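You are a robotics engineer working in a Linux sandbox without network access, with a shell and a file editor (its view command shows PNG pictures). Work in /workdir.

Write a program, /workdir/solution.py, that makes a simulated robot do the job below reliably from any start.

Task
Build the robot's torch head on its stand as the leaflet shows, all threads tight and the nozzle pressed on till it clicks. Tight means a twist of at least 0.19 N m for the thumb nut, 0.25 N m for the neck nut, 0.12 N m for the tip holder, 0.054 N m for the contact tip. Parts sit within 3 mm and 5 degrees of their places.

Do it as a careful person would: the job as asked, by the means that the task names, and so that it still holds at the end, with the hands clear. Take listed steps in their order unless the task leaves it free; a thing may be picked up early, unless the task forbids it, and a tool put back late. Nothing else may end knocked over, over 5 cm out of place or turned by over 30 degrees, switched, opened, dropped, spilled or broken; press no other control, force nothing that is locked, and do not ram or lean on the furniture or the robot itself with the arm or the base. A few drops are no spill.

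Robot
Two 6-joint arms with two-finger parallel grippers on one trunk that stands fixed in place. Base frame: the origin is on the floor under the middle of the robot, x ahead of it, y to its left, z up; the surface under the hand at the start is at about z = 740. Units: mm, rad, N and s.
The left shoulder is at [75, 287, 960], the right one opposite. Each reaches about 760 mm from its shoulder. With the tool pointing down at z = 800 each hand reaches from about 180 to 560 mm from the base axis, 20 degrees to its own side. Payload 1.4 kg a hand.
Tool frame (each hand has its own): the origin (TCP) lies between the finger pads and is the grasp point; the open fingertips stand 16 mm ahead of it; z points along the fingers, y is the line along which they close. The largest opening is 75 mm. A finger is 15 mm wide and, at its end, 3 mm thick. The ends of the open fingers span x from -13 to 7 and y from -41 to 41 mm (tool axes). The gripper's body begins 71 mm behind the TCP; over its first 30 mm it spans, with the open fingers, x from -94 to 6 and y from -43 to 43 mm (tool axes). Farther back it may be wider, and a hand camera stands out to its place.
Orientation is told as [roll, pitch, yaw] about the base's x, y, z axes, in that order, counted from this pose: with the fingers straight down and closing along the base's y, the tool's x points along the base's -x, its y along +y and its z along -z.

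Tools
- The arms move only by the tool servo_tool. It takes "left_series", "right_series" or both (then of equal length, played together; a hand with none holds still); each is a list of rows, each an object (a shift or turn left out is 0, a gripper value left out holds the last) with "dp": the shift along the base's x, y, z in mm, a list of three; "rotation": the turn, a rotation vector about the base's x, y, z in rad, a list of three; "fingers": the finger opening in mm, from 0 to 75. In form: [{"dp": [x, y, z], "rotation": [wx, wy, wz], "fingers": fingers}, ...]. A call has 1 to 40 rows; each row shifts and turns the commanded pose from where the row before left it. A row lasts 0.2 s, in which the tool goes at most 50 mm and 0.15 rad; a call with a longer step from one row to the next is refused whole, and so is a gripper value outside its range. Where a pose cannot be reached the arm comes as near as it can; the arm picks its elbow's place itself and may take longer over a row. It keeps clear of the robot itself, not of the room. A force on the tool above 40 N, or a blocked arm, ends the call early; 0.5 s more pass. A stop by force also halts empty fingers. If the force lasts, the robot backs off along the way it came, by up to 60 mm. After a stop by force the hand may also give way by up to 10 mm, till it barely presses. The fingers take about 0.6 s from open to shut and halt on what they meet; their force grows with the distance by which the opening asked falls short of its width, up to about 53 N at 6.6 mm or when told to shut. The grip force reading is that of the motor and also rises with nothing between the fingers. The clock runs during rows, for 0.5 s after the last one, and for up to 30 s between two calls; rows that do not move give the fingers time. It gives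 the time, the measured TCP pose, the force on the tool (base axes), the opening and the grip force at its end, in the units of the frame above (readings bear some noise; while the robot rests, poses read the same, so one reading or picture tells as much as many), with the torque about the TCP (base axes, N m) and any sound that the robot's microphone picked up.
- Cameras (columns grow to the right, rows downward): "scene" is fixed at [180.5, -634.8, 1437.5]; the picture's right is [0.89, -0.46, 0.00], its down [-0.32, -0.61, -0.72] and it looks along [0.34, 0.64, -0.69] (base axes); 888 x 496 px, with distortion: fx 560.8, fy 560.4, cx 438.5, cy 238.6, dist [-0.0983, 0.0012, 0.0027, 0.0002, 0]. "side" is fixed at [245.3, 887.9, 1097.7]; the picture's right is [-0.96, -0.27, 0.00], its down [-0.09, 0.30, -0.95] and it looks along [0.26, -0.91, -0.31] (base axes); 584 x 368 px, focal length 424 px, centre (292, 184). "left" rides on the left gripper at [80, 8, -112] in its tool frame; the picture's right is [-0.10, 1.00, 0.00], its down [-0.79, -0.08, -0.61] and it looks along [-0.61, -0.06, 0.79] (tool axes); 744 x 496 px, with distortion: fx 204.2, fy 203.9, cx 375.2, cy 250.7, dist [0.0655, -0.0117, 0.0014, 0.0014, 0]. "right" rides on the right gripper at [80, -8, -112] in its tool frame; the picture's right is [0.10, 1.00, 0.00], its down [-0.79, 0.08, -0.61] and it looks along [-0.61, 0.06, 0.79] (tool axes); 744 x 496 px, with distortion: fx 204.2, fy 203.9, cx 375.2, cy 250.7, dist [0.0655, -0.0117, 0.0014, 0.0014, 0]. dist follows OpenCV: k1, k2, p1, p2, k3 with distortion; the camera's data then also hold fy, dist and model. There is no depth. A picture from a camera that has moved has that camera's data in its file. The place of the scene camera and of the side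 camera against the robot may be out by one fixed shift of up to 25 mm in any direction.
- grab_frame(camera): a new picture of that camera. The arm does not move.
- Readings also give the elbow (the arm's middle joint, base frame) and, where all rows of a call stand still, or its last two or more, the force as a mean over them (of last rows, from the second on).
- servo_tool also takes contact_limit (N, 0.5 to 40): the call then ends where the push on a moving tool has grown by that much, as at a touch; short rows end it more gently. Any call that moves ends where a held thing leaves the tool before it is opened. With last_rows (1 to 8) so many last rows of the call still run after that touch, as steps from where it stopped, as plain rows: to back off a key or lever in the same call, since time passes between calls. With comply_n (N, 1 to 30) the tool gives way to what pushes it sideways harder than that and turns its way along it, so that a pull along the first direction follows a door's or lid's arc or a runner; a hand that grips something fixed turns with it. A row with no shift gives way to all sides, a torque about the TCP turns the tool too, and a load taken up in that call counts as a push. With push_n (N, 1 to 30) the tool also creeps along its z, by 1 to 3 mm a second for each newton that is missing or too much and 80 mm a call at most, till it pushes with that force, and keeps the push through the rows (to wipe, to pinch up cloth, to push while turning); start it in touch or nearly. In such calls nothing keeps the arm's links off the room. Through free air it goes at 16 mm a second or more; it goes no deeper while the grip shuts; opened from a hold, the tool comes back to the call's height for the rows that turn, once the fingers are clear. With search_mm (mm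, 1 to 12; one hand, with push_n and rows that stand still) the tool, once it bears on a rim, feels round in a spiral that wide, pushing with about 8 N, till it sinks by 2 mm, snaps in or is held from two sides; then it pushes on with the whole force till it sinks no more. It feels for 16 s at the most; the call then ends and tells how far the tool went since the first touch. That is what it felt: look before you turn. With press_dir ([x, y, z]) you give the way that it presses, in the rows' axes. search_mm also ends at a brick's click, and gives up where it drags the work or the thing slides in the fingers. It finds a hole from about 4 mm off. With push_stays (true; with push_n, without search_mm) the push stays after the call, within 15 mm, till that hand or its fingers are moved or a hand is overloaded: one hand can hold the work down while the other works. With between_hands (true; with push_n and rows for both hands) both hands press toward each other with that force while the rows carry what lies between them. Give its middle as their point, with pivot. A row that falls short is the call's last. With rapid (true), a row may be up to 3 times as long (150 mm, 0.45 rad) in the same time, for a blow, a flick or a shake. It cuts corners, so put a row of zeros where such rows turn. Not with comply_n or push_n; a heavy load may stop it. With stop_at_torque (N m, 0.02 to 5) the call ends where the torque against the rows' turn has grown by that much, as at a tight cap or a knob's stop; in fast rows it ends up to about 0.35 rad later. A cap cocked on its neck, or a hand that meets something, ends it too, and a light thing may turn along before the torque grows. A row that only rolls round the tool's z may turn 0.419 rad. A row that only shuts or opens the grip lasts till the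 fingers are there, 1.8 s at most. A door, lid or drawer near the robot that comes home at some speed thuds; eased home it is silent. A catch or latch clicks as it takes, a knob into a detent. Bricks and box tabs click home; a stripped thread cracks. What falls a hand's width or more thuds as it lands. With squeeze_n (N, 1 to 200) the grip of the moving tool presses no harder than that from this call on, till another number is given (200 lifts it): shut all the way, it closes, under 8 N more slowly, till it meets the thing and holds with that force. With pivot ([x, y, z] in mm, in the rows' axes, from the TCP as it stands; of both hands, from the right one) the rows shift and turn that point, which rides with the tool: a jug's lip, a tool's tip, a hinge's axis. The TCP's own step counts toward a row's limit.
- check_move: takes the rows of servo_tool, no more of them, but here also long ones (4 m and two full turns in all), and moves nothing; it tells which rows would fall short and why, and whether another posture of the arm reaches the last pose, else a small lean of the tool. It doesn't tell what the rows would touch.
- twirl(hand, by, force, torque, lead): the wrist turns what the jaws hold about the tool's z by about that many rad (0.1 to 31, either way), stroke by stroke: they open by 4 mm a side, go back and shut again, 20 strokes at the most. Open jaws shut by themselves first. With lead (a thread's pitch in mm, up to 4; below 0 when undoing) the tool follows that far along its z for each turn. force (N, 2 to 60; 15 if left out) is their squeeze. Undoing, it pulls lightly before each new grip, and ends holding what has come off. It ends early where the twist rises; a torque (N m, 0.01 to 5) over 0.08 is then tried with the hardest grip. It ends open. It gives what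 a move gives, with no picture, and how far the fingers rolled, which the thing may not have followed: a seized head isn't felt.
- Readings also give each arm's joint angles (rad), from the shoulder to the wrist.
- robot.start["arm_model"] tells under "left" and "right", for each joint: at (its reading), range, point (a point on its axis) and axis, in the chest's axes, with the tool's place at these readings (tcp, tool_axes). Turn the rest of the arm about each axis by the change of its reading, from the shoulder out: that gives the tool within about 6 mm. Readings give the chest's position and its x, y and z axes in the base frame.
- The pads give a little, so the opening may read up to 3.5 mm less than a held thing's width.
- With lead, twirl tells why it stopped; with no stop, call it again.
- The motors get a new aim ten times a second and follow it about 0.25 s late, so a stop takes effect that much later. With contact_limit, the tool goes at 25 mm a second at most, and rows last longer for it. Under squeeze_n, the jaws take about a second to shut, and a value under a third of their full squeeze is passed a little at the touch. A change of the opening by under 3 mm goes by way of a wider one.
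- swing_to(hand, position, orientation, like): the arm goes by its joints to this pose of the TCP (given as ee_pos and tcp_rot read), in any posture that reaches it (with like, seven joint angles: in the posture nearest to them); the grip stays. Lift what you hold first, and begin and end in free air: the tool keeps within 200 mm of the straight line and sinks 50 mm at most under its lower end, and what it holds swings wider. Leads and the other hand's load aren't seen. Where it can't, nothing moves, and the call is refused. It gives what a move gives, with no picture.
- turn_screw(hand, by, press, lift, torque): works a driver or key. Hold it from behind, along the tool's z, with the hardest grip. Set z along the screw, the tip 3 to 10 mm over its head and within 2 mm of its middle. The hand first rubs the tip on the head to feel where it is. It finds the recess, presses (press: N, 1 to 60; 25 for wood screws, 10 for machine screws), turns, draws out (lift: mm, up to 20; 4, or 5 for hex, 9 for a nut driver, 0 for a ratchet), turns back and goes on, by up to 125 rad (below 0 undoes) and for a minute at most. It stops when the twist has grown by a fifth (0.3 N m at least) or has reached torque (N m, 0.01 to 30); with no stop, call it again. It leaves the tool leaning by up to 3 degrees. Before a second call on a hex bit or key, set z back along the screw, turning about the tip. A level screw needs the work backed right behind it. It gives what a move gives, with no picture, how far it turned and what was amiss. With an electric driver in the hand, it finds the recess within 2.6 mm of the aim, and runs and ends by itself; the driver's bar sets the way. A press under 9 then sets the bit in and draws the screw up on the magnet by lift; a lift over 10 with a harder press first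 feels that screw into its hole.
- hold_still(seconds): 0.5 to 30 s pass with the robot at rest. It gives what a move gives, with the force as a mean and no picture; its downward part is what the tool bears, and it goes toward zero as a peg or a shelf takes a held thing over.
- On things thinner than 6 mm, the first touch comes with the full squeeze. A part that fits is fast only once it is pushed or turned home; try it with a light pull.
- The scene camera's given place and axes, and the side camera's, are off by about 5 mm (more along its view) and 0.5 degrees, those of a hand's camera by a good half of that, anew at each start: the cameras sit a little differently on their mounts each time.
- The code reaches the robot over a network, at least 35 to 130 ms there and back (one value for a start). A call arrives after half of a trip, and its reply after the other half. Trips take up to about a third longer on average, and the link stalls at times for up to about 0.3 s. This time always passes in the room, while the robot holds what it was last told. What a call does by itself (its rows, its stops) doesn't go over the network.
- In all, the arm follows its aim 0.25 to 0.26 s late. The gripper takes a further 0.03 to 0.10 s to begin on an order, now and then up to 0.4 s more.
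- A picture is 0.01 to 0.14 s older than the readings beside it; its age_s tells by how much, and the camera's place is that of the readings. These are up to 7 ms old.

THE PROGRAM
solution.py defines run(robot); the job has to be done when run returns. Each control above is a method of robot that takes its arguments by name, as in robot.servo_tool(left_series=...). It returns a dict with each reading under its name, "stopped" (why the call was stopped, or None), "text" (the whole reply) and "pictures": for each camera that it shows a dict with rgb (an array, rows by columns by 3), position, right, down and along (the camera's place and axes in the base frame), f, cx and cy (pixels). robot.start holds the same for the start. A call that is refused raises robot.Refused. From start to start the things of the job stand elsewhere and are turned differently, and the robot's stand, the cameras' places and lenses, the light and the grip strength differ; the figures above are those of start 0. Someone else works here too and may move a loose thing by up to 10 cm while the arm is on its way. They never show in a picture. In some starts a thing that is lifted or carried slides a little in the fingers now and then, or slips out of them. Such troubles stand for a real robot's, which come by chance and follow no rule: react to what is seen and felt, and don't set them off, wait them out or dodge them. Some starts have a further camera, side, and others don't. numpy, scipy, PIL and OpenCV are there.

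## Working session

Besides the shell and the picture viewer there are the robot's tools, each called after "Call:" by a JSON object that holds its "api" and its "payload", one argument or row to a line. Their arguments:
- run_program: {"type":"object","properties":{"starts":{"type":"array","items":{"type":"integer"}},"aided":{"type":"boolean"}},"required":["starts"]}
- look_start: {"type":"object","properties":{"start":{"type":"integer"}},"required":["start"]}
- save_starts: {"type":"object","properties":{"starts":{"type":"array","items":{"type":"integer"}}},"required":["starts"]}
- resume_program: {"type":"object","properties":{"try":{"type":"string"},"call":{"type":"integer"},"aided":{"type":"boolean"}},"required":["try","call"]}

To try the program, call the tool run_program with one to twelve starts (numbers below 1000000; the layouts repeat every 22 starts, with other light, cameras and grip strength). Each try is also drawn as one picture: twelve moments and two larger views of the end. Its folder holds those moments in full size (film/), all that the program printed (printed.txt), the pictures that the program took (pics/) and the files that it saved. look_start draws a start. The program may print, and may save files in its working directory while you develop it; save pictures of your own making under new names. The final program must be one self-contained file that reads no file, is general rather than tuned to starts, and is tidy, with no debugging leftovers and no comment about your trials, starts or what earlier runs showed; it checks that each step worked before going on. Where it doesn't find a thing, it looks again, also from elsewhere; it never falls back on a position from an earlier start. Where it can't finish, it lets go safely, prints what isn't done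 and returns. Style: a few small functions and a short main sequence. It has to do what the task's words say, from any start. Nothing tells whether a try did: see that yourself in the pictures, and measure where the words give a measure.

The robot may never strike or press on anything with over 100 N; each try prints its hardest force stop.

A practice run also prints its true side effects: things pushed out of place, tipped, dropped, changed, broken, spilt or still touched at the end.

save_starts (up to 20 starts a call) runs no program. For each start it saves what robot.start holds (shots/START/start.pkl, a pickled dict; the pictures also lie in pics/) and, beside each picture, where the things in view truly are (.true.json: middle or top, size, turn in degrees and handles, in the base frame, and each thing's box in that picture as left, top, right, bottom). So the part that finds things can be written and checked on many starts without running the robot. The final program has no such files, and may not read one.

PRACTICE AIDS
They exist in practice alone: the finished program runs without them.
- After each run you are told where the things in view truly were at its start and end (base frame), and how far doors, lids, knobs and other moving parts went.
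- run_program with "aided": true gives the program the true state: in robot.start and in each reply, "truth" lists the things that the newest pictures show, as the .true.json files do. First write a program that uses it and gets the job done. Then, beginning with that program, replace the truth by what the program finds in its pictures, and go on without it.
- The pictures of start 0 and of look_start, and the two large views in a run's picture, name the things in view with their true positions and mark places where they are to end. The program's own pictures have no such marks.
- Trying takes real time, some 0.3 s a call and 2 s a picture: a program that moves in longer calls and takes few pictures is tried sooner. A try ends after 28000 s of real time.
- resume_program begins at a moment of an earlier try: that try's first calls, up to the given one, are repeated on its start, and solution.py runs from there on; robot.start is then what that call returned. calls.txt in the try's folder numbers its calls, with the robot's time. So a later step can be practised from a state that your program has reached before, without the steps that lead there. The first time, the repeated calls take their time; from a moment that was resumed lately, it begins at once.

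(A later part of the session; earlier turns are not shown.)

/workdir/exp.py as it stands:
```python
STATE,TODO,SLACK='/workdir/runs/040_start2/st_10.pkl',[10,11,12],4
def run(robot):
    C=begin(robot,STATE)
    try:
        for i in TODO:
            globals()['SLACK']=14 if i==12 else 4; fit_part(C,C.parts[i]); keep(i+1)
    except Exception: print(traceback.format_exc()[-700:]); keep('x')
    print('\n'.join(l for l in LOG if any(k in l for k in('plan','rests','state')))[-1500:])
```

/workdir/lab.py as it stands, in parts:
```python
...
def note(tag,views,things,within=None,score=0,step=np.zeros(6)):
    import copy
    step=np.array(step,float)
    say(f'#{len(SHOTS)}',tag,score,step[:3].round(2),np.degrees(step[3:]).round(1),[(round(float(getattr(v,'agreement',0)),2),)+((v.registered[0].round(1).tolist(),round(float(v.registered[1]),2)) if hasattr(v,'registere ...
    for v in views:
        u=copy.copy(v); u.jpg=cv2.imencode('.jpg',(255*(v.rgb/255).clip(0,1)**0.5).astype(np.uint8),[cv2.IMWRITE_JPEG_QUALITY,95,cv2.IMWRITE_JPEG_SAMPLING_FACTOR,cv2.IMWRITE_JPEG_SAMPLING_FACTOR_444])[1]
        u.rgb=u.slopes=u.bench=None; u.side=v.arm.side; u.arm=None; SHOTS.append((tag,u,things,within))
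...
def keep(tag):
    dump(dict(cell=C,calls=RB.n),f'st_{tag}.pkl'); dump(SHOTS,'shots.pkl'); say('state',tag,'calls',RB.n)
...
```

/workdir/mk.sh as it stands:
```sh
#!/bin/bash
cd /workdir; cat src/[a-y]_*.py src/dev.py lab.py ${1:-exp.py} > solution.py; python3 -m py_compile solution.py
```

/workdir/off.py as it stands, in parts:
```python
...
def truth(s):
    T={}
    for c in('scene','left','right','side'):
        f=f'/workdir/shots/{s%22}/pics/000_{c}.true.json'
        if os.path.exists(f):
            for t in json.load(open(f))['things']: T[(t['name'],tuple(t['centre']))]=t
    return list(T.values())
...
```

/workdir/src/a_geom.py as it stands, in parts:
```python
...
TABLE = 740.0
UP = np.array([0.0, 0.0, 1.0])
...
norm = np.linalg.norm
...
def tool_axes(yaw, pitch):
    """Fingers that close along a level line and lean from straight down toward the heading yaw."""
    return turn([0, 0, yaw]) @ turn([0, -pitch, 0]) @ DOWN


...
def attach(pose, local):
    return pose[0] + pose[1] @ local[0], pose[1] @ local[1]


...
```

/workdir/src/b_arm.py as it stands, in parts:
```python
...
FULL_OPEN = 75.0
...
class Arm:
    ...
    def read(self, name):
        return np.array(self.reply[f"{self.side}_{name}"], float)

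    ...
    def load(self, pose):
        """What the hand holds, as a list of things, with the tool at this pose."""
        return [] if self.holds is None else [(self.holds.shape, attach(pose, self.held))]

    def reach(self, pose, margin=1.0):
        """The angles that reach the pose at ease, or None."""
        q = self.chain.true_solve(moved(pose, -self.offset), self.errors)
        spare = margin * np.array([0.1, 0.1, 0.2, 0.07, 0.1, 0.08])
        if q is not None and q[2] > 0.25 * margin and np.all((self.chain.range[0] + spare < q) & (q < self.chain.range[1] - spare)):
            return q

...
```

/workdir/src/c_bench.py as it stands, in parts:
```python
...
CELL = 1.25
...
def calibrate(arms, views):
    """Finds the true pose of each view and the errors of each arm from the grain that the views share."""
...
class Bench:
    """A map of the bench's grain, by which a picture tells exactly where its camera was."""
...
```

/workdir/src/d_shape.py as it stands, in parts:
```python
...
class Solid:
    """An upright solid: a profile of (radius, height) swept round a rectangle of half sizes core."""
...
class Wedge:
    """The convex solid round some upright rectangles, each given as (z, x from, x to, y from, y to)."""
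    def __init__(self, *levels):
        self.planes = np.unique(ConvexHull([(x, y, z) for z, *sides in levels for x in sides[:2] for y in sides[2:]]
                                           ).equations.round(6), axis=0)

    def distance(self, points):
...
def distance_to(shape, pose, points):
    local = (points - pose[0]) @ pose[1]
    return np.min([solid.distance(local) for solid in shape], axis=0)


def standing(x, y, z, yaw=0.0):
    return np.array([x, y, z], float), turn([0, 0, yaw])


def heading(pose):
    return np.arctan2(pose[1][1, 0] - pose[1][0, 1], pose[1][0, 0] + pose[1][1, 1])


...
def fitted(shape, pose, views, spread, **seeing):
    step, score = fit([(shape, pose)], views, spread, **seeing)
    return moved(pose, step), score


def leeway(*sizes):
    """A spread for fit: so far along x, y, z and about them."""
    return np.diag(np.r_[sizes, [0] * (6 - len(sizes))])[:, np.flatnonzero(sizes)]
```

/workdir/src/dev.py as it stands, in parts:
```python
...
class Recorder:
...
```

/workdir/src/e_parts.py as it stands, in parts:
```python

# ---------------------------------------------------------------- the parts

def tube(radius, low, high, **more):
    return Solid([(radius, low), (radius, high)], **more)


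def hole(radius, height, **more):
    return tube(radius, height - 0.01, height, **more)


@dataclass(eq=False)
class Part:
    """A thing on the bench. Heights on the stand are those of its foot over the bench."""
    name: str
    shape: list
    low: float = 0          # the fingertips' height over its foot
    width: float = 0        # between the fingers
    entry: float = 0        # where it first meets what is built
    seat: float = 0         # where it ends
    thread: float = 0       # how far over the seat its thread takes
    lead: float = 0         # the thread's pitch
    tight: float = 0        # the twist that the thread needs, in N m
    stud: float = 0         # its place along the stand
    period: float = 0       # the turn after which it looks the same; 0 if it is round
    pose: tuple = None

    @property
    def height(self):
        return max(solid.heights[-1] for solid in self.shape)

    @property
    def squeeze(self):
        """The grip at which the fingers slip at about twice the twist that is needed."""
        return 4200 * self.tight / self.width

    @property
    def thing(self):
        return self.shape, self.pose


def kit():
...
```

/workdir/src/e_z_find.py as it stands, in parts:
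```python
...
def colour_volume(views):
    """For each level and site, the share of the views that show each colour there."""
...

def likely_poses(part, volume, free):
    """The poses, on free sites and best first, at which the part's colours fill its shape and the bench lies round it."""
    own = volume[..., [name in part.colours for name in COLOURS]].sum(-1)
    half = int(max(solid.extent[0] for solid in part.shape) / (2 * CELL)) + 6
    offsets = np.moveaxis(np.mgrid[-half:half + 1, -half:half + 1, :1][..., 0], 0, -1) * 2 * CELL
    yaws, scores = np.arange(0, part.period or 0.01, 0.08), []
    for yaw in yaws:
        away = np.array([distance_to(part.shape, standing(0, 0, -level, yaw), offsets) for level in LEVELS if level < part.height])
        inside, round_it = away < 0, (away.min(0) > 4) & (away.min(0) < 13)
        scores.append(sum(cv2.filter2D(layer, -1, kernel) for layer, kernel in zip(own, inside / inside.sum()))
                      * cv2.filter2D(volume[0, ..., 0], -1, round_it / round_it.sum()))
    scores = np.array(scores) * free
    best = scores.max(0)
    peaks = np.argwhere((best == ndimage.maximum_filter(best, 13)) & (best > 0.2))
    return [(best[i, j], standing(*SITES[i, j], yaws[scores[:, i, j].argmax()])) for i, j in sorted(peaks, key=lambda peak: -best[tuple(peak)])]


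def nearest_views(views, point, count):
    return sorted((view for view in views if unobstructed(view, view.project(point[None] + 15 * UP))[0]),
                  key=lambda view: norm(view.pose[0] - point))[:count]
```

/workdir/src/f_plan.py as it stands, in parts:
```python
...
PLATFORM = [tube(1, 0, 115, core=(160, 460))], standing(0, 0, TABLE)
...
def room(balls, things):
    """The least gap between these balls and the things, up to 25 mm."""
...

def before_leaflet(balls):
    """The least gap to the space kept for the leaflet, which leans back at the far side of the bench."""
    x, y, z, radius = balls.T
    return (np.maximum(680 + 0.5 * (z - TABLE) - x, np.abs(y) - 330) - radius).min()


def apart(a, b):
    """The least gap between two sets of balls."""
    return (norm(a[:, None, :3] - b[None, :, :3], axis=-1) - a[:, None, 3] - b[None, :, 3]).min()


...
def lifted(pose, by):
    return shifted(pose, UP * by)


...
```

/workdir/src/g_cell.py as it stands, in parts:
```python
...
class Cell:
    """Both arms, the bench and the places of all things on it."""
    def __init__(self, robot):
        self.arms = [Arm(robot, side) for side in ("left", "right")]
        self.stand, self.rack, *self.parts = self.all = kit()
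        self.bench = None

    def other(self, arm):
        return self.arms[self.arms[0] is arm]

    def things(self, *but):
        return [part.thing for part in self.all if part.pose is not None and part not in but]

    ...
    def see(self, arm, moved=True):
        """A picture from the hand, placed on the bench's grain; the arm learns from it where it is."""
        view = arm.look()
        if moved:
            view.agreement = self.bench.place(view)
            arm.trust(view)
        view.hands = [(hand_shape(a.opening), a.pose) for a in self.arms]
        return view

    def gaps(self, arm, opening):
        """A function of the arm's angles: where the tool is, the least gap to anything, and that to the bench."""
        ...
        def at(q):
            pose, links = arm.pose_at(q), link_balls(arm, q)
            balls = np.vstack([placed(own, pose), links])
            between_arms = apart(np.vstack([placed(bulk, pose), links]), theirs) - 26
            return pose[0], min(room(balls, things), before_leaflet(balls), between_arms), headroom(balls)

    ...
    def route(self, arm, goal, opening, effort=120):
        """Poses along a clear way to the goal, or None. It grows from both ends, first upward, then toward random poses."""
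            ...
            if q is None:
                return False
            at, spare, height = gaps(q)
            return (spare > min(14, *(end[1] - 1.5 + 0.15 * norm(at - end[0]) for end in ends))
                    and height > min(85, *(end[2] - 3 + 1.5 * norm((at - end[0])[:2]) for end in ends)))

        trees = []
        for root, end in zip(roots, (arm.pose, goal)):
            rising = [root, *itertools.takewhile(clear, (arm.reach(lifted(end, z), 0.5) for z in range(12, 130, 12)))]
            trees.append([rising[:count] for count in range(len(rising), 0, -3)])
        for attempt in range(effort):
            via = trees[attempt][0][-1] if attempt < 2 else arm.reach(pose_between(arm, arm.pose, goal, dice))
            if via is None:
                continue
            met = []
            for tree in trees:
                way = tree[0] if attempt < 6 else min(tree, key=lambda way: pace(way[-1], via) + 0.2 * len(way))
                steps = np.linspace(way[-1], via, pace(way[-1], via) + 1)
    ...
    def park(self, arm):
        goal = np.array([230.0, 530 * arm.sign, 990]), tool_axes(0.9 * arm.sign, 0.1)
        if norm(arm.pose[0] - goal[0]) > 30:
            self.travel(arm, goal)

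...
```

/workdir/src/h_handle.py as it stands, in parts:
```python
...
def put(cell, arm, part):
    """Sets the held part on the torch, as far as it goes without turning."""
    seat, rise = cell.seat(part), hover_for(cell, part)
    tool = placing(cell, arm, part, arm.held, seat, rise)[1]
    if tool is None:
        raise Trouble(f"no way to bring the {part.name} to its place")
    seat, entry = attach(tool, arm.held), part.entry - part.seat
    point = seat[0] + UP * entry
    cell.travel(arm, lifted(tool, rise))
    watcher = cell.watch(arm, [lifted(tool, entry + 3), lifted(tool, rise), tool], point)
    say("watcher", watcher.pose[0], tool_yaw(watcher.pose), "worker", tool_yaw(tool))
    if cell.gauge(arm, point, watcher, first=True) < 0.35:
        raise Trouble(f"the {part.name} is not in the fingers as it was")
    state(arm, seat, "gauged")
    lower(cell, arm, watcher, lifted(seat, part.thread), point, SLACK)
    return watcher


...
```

```bash
cd /workdir && cp -r src src_old1 && cd src && git mv 2>/dev/null; mv h_handle.py i_handle.py && mv g_cell.py h_cell.py && mv f_plan.py g_plan.py && mv e_z_find.py f_find.py && cd .. && python3 - <<'E'
exec(open('off.py').read())
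print({(t['name'],t['yaw'],tuple(t['foot_top_z']),tuple(t['size'])) for s in range(22) for t in truth(s) if t['name'] in('torch neck','wire liner','contact tip')})
arms,V,B=load('/tmp/cal2.pkl')
print(arms[0].chain.base, arms[0].chain.range)
E
grep -h "!!" runs/03*/log.txt runs/04*/log.txt | cut -c12-260 | sort | uniq -c | sort -rn | head; grep -h " spot " runs/03[4-9]*/log.txt runs/04*/log.txt | awk '{printf "%s ",$5}'
```

```text
{('wire liner', -90.0, (744.0, 792.0), (9.0, 9.0, 48.0)), ('torch neck', -90.0, (764.0, 852.0), (24.0, 24.0, 88.0)), ('contact tip', -90.0, (775.0, 806.0), (10.0, 10.0, 31.0))}
[ 60.  299.9 919.1] [[-3.02 -1.54 -0.21 -1.3  -1.54 -2.06]
 [ 2.58  2.06  2.81  1.78  1.54  2.06]]
    115  !! None ['stops so far: 2, the hardest at 50 N']
      6  !! stopped in row 4 (left hand): the torque grew by the amount asked; the commanded pose is now the measured one ['stopped in row 4 (left hand): the torque grew by the amount asked; the commanded pose is now the measured one']
      2  !! stopped in row 7 (left hand): the torque grew by the amount asked; the commanded pose is now the measured one ['stopped in row 7 (left hand): the torque grew by the amount asked; the commanded pose is now the measured one']
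      1  !! stopped in row 6 (left hand): the torque grew by the amount asked; the commanded pose is now the measured one ['stopped in row 6 (left hand): the torque grew by the amount asked; the commanded pose is now the measured one']
      1  !! stopped in row 20 (left hand): the held thing left the tool; the commanded pose is now the measured one ['stopped in row 20 (left hand): the held thing left the tool; the commanded pose is now the measured one']
      1  !! stopped in row 18 (left hand): the held thing left the tool; the commanded pose is now the measured one ['stopped in row 18 (left hand): the held thing left the tool; the commanded pose is now the measured one']
      1  !! stopped in row 15 (left hand): the held thing left the tool; the commanded pose is now the measured one ['stops so far: 2, the hardest at 50 N', 'stopped in row 15 (left hand): the held thing left the tool; the commanded pose is now the measured
      1  !! None ['heard: snap']
0.68 0.65 0.65 0.6 0.6 0.62 0.6 0.64 0.59 0.55 0.57 0.65 0.63 0.59 0.55 0.46 0.62 0.64 0.66 0.66 0.54 0.62 0.61 0.64 0.62 0.62 0.64 0.61 0.56 0.67 0.68 0.68 0.65 0.64 0.6 0.61 0.62 0.61 0.64 0.61 0.63 0.62 0.62 0.65 0.58 0.57 0.66 0.57 0.6 0.61 0.58 0.52 0.49 0.52 0.66 0.67 0.66 0.63 0.67 0.66 0.67 0.67 0.6 0.67 0.51 0.24 0.63 0.6 0.52 0.62 0.64 0.62 0.56 0.61 0.63 0.72 0.66 0.59 0.65 
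```

```bash
cd /workdir && python3 - <<'E'
def sub(f,a,b,n=1):
    s=open(f).read(); assert s.count(a)>=1,(f,a); open(f,'w').write(s.replace(a,b) if n==0 else s.replace(a,b,n))
sub('src/d_shape.py','''        self.planes = np.unique(ConvexHull([(x, y, z) for z, *sides in levels for x in sides[:2] for y in sides[2:]]
                                           ).equations.round(6), axis=0)
''','''        corners = np.array([(x, y, z) for z, *sides in levels for x in sides[:2] for y in sides[2:]])
        self.planes = np.unique(ConvexHull(corners).equations.round(6), axis=0)
        self.extent = norm(corners[:, :2], axis=1).max(), corners[:, 2].max()
''')
open('src/e_parts.py','w').write('''

# ---------------------------------------------------------------- the parts

def tube(radius, low, high, **more):
    return Solid([(radius, low), (radius, high)], **more)


def hole(radius, height, **more):
    return tube(radius, height - 0.01, height, **more)


@dataclass(eq=False)
class Part:
    """A thing on the bench. Heights on the stand and in the rack are those of its foot over the bench."""
    name: str
    colours: str
    shape: list
    low: float = 0          # the fingertips' height over its foot
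    width: float = 0        # between the fingers
    entry: float = 0        # where it first meets what is built
    seat: float = 0         # where it ends
    free: float = 0         # how far over the seat its thread or its catch takes
    lead: float = 0         # the thread's pitch
    tight: float = 0        # the twist that the thread needs, in N m
    stud: float = 0         # its place along the stand
    slot: tuple = ()        # its place along the rack and its height there
    period: float = 0       # the turn after which it looks the same; 0 if it is round
    pose: tuple = None
    done: bool = False

    @property
    def radius(self):
        return max(solid.extent[0] for solid in self.shape)

    @property
    def height(self):
        return max(solid.extent[1] for solid in self.shape)

    @property
    def squeeze(self):
        """The grip at which the fingers slip at about twice the twist that is needed."""
        return 4200 * self.tight / self.width

    @property
    def thing(self):
        return self.shape, self.pose


def kit():
    """The leaflet, the stand, the rack, and the parts in the leaflet's order."""
    studs = [(50, 0), (-50, 0)]
    return [
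        Part("leaflet", "white", [Wedge((0, -4, 200, -215, 215), (270, 130, 160, -215, 215))]),
        Part("stand", "brown black white red pink",
             [tube(3, 0, 9.7, core=(87, 42)), tube(23.8, 9.7, 27.7, core=(42, 0)),
              *(tube(3.6, 27.7, 61.5, at=stud) for stud in studs)], period=np.pi),
        Part("rack", "brown black brass", [tube(0.5, 0, 41.5, core=(83.7, 19.5))], period=np.pi),
        Part("insulating plate", "brown pink",
             [tube(24, 0, 10, core=(42, 0)), hole(7.7, 10), *(hole(4.2, 10, at=stud) for stud in studs)],
             low=2, width=48, entry=61.5, seat=27.7, period=np.pi),
        Part("torch body", "white brass black",
             [tube(24, 0, 7.7, core=(42, 0)), tube(20, 7.7, 39.7), tube(14, 39.7, 51.7),
              hole(0.4, 51.7, core=(6.7, 6.7)), *(hole(4.2, 7.7, at=stud) for stud in studs)],
             low=18, width=40, entry=61.5, seat=37.7, period=np.pi),
        *(Part("thumb nut", "black", [tube(7.5, 0, 8), tube(11.8, 8, 17.5, bore=4.25)],
               low=6, width=23.6, entry=61.5, seat=45.2, free=7.6, lead=1.25, tight=0.19, stud=x) for x, _ in studs),
        Part("rubber boot", "black", [tube(25.3, 0, 29.7, bore=20.7)], low=12, width=50.6, entry=77.4, seat=45.7),
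        Part("torch neck", "white brass",
             [tube(0.4, 0, 18, core=(6.3, 6.3)), tube(12, 18, 21.5), tube(8.75, 21.5, 63), tube(6.5, 63, 77),
              tube(4.75, 77, 88, bore=3)], low=36, width=17.5, entry=89.4, seat=72, slot=(60, 24), period=np.pi / 2),
        Part("neck nut", "red", [tube(18.7, 0, 18.4, bore=9.2)],
             low=4, width=37.4, entry=120, seat=79.6, free=5.7, lead=1.5, tight=0.25),
        Part("wire liner", "brass", [tube(2, 0, 38), tube(4.3, 38, 48)],
             low=40, width=8.3, entry=160, seat=122, slot=(0, 4)),
        Part("insulator sleeve", "white", [tube(14.4, 0, 2.7), tube(11.6, 2.7, 13.7, bore=7.2)],
             low=4.5, width=23.2, entry=149.5, seat=135.8),
        Part("tip holder", "brass", [tube(8.2, 0, 23.8), tube(5, 23.8, 35.6, bore=3)],
             low=8, width=16.4, entry=170, seat=149.7, free=4, lead=1.0, tight=0.12),
        Part("gas diffuser", "pink", [tube(9.9, 0, 11.3, bore=5.7)], low=2, width=19.8, entry=185.3, seat=173.3),
        Part("contact tip", "brown", [tube(2.7, 0, 7), Solid([(4.75, 7), (4.75, 24), (2.5, 31)])],
             low=11, width=9.5, entry=185.3, seat=178.4, free=3.8, lead=1.0, tight=0.054, slot=(-55, 35)),
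        Part("gas nozzle", "brown", [Solid([(14.2, 0), (14.2, 47), (9.6, 73.8)], bore=7.7)],
             low=28, width=28.4, entry=184.8, seat=140, free=7),
    ]
''')
sub('src/f_find.py',"    half = int(max(solid.extent[0] for solid in part.shape) / (2 * CELL)) + 6","    half = int(part.radius / (2 * CELL)) + 6")
sub('src/f_find.py',"* cv2.filter2D(volume[0, ..., 0], -1, round_it / round_it.sum()))","* cv2.filter2D(volume[0, ..., 0], -1, round_it / round_it.sum()) ** 1.5)")
sub('src/f_find.py',"    return [(best[i, j], standing(*SITES[i, j], yaws[scores[:, i, j].argmax()])) for i, j in sorted(peaks, key=lambda peak: -best[tuple(peak)])]",
"    return [standing(*SITES[i, j], yaws[scores[:, i, j].argmax()]) for i, j in sorted(peaks, key=lambda at: -best[tuple(at)])]")
sub('src/f_find.py',"(best > 0.2)","(best > 0.12)")
open('src/f_find.py','a').write('''

def leaflet_pose(volume):
    """The middle of the front edge of the largest white sheet."""
    sheets = ndimage.label(volume[0, ..., list(COLOURS).index("white")] > 0.4)[0]
    sheet = sheets == np.bincount(sheets[(sheets > 0) & (np.abs(SITES[..., 1]) < 400)], minlength=1).argmax()
    columns = np.flatnonzero(sheet.any(0))
    front = SITES[sheet.argmax(0)[columns], columns, :2]
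    dx, dy, x, y = cv2.fitLine(front, cv2.DIST_L1, 0, 0.01, 0.01).ravel()
    middle = front[np.abs((front - [x, y]) @ [dy, -dx]) < 6][[0, -1]].mean(0)
    return standing(*middle, TABLE, -np.arctan(dx / dy))


def confirm(part, guesses, views, others, lift=0.0):
    """The first of these poses, corrected, at which the part's edges show in the pictures; or None."""
    for guess in guesses:
        if near := nearest_views(views, guess[0], 5):
            spread = leeway(2.5, 2.5, lift, 0, 0, 0.04 * (part.period == np.pi))
            pose, score = fitted(part.shape, guess, near, spread, others=others)
            say("confirm", part.name, pose[0], heading(pose), score)
            if score > 0.48:
                return pose
''')
s=open('src/g_plan.py').read(); a=s.index('def before_leaflet'); b=s.index('def apart'); open('src/g_plan.py','w').write(s[:a]+s[b:])
sub('src/h_cell.py',"self.stand, self.rack, *self.parts = self.all = kit()\n","self.leaflet, self.stand, self.rack, *self.parts = self.all = kit()\n")
sub('src/h_cell.py',"room(balls, things), before_leaflet(balls), between_arms","room(balls, things), between_arms")
sub('src/h_cell.py','''            rising = [root, *itertools.takewhile(clear, (arm.reach(lifted(end, z), 0.5) for z in range(12, 130, 12)))]
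''','''            heights = range(12, 130 if end[0][2] < TABLE + 170 or gaps(root)[1] < 25 else 0, 12)
            rising = [root, *itertools.takewhile(clear, (arm.reach(lifted(end, z), 0.5) for z in heights))]
''')
sub('src/h_cell.py','''        if moved:
            view.agreement''','''        if moved and self.bench:
            view.agreement''')
sub('src/i_handle.py','part.thread','part.free',0)
open('src/j_main.py','w').write('''

# ---------------------------------------------------------------- looking over the bench

# Poses of the left hand (x, y, z, yaw, pitch) from which its camera covers its half of the bench.
OUTLOOKS = [(300, 480, 990, 0.5, -0.1), (470, 540, 950, 1.0, 0.25), (600, 480, 930, -0.2, 0.7), (510, 330, 930, 0.7, 0.1),
            (430, 380, 920, -0.8, 0.7), (340, 250, 990, -0.2, -0.05), (330, 90, 930, -1.3, 0.15), (470, 110, 940, 0.3, 0.15),
            (570, 60, 930, -0.7, 0.65), (540, 230, 930, -1.0, 0.25)]


def look_round(cell, aside):
    """Pictures of the whole bench, from the usual outlooks shifted a little."""
    views = []
    for arm in cell.arms:
        cell.park(cell.other(arm))
        for x, y, z, yaw, pitch in OUTLOOKS:
            pose = np.array([x - abs(aside), arm.sign * y + aside, z]), tool_axes(arm.sign * yaw, pitch)
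            if (q := arm.reach(pose, 0)) is not None and cell.gaps(arm, FULL_OPEN)(q)[1] > 20:
                if path := cell.route(arm, pose, FULL_OPEN, 20):
                    cell.run(arm, path)
                    views.append(cell.see(arm))
    return views


def survey(cell, aside=0):
    """Finds every thing that is not yet built in."""
    views = look_round(cell, aside)
    if cell.bench is None:
        views = calibrate(cell.arms, views)
        cell.bench = Bench(views)
    volume = colour_volume(views)
    cell.leaflet.pose = leaflet_pose(volume)
    wanted = [part for part in cell.all[1:] if not part.done and part not in (arm.holds for arm in cell.arms)]
    for part in wanted:
        part.pose = None
    for part in sorted(wanted, key=lambda part: -part.radius):
        guesses = []
        if part.slot and cell.rack.pose is not None:
            along, height = part.slot
            guesses = [attach(cell.rack.pose, standing(way * along, 0, height)) for way in (1, -1)]
        else:
            free = np.min([distance_to(*thing, SITES + 4 * UP) for thing in cell.things() + [PLATFORM]], axis=0) > 8
            guesses = likely_poses(part, volume, free)[:8]
        part.pose = confirm(part, guesses, views, cell.things())
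    keep_views(views)
''')
open('exp.py','w').write('''def keep_views(V):
    globals()['VIEWS']=V
def run(robot):
    global RB,C
    RB=Recorder(robot); C=Cell(RB)
    try: survey(C)
    except Exception: print(traceback.format_exc()[-700:])
    note('survey',VIEWS,[]); keep('0')
    print([p.name for p in C.all if p.pose is None],C.leaflet.pose[0],heading(C.leaflet.pose),RB.n,round(time.time()-T0))
''')
E
./mk.sh; cat > t24.py <<'E'
exec(open('off.py').read())
def say(*a): print('   ',*[round(float(x),2) if isinstance(x,(float,np.floating)) else x for x in a])
def keep_views(V): pass
for s in map(int,sys.argv[1:]):
    arms,V,B=load(f'/tmp/cal{s}.pkl'); C=Cell.__new__(Cell); C.arms=arms; C.bench=B; C.leaflet,C.stand,C.rack,*C.parts=C.all=kit()
    look_round=lambda *a:V; colour_volume=lambda V:np.load(f'/tmp/vol{s}.npy')
    t=time.time(); survey(C); print(s,C.leaflet.pose[0],heading(C.leaflet.pose),[p.name for p in C.all if p.pose is None],time.time()-t)
E
python3 t24.py 6 14 > o1.txt & python3 t24.py 19 25 > o2.txt; wait; cat o1.txt o2.txt
```

```text
    confirm stand [487.33  61.55 740.  ] 1.6 0.71
    confirm rack [ 792.71 -600.21  740.  ] 0.02 0.22
    confirm rack [ 816.92 -599.87  740.  ] 0.02 0.23
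    confirm rack [ 573.06 -152.09  740.  ] 1.59 0.7
    confirm insulating plate [352.87 217.44 740.  ] 0.61 0.76
    confirm torch body [564.13 267.14 740.  ] 2.19 0.71
    confirm rubber boot [451.78 427.85 740.  ] 0.0 0.68
    confirm neck nut [ 400.94 -189.6   740.  ] 0.0 0.79
    confirm insulator sleeve [321.98  56.54 740.  ] 0.0 0.71
    confirm gas nozzle [ 477.88 -258.14  740.  ] 0.0 0.69
    confirm torch neck [571.67 -91.92 764.  ] 1.59 0.61
    confirm thumb nut [678.97 401.65 740.  ] 0.0 0.67
    confirm thumb nut [376.51 128.68 740.  ] 0.0 0.64
    confirm gas diffuser [382.87 -56.75 740.  ] 0.0 0.75
    confirm tip holder [584.52 109.58 740.  ] 0.0 0.7
    confirm contact tip [ 574.28 -206.79  775.  ] 1.59 0.66
    confirm wire liner [ 572.86 -151.96  744.  ] 1.59 0.66
6 [706.25 -16.25 740.  ] 0.016127541661262512 [] 30.408175230026245
    confirm stand [508.25  63.14 740.  ] 1.6 0.73
    confirm rack [ 829.17 -600.76  740.  ] 0.02 0.23
    confirm rack [ 594.98 -151.17  740.  ] 1.6 0.7
    confirm insulating plate [669.19 358.71 740.  ] 1.85 0.76
    confirm torch body [496.08 291.69 740.  ] 0.31 0.73
    confirm rubber boot [504.6  486.37 740.  ] 0.0 0.7
    confirm neck nut [384.45 108.1  740.  ] 0.0 0.81
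    confirm insulator sleeve [640.58  64.27 740.  ] 0.0 0.76
    confirm gas nozzle [ 512.18 -362.8   740.  ] 0.0 0.69
    confirm torch neck [593.36 -90.45 764.  ] 1.6 0.62
    confirm thumb nut [635.63 252.45 740.  ] 0.0 0.7
    confirm thumb nut [538.99 200.67 740.  ] 0.0 0.66
    confirm gas diffuser [466.99 -95.65 740.  ] 0.0 0.76
    confirm tip holder [ 413.76 -226.32  740.  ] 0.0 0.7
    confirm contact tip [ 596.32 -206.17  775.  ] 1.6 0.66
    confirm wire liner [ 594.89 -150.83  744.  ] 1.6 0.65
14 [696.25   8.75 740.  ] -0.027020409703254696 [] 29.901354551315308
    confirm stand [501.22  32.91 740.  ] 1.53 0.72
    confirm rack [675.68 701.19 740.  ] -0.04 0.38
    confirm rack [810.95 694.71 740.  ] -0.03 0.33
    confirm rack [545.56 703.84 740.  ] -0.02 0.38
    confirm rack [501.53 704.77 740.  ] -0.03 0.36
    confirm rack [685.38 474.65 740.  ] -0.05 0.23
    confirm rack [ 573.4 -185.5  740. ] 1.53 0.71
    confirm insulating plate [689.68 477.24 740.  ] 3.11 0.75
    confirm torch body [284.89 376.49 740.  ] 1.52 0.69
    confirm rubber boot [551.88 237.14 740.  ] 0.0 0.69
    confirm neck nut [378.69 125.9  740.  ] 0.0 0.79
    confirm insulator sleeve [ 575.7  -322.48  740.  ] 0.0 0.75
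    confirm gas nozzle [ 470.59 -213.71  740.  ] 0.0 0.71
    confirm torch neck [ 575.76 -125.39  764.  ] 1.53 0.63
    confirm thumb nut [621.62 118.98 740.  ] 0.0 0.68
    confirm thumb nut [269.69 276.88 740.  ] 0.0 0.64
    confirm gas diffuser [408.12  -5.4  740.  ] 0.0 0.78
    confirm tip holder [531.83 170.26 740.  ] 0.0 0.72
    confirm contact tip [ 571.24 -240.29  775.  ] 1.53 0.68
    confirm wire liner [ 573.19 -185.4   744.  ] 1.53 0.69
19 [691.25  22.5  740.  ] -0.10881228744983673 [] 31.314460515975952
    confirm stand [484.69   1.48 740.  ] 1.57 0.73
    confirm rack [333.93  55.78 740.  ] 1.97 0.29
    confirm rack [ 564.1  -214.18  740.  ] 1.56 0.71
    confirm insulating plate [328.7   60.91 740.  ] 1.98 0.77
    confirm torch body [505.52 486.7  740.  ] 1.4 0.72
    confirm rubber boot [315.81 250.6  740.  ] 0.0 0.7
    confirm neck nut [ 555.25 -371.7   740.  ] 0.0 0.8
    confirm insulator sleeve [416.53  12.83 740.  ] 0.0 0.72
    confirm gas nozzle [ 339.95 -157.91  740.  ] 0.0 0.71
    confirm torch neck [ 564.35 -154.05  764.  ] 1.56 0.66
    confirm thumb nut [541.84 120.87 740.  ] 0.0 0.68
    confirm thumb nut [548.1   22.86 740.  ] 0.0 0.65
    confirm gas diffuser [ 302.66 -208.57  740.  ] 0.0 0.77
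    confirm tip holder [608.74   9.08 740.  ] 0.0 0.68
    confirm contact tip [ 563.7 -269.2  775. ] 1.56 0.68
    confirm wire liner [ 563.83 -214.21  744.  ] 1.56 0.72
25 [686.25   7.5  740.  ] 0.17623481154441833 [] 28.10188627243042
```

```bash
cd /workdir && python3 - <<'E'
s=open('src/f_find.py').read()
a=s.index("        scores.append(sum(cv2.filter2D"); b=s.index("    scores = np.array(scores) * free")
s=s[:a]+'''        filled = sum(filtered(layer, kernel) for layer, kernel in zip(own, inside / inside.sum()))
        scores.append(filled * np.abs(filtered(volume[0, ..., 0], round_it / round_it.sum())) ** 1.5)
'''+s[b:]
s=s.replace('def likely_poses','''def filtered(layer, kernel):
    return cv2.filter2D(layer, -1, kernel, borderType=cv2.BORDER_CONSTANT)


def likely_poses''')
open('src/f_find.py','w').write(s)
E
./mk.sh; (nohup sh -c 'sleep 60; for i in 1 2 3 4 5 6; do top -b -n 2 -d 5 | awk "/^top/{n++} n==2" | head -14; sleep 20; done' > top.txt 2>&1 &)
```

```text
(no output)
```

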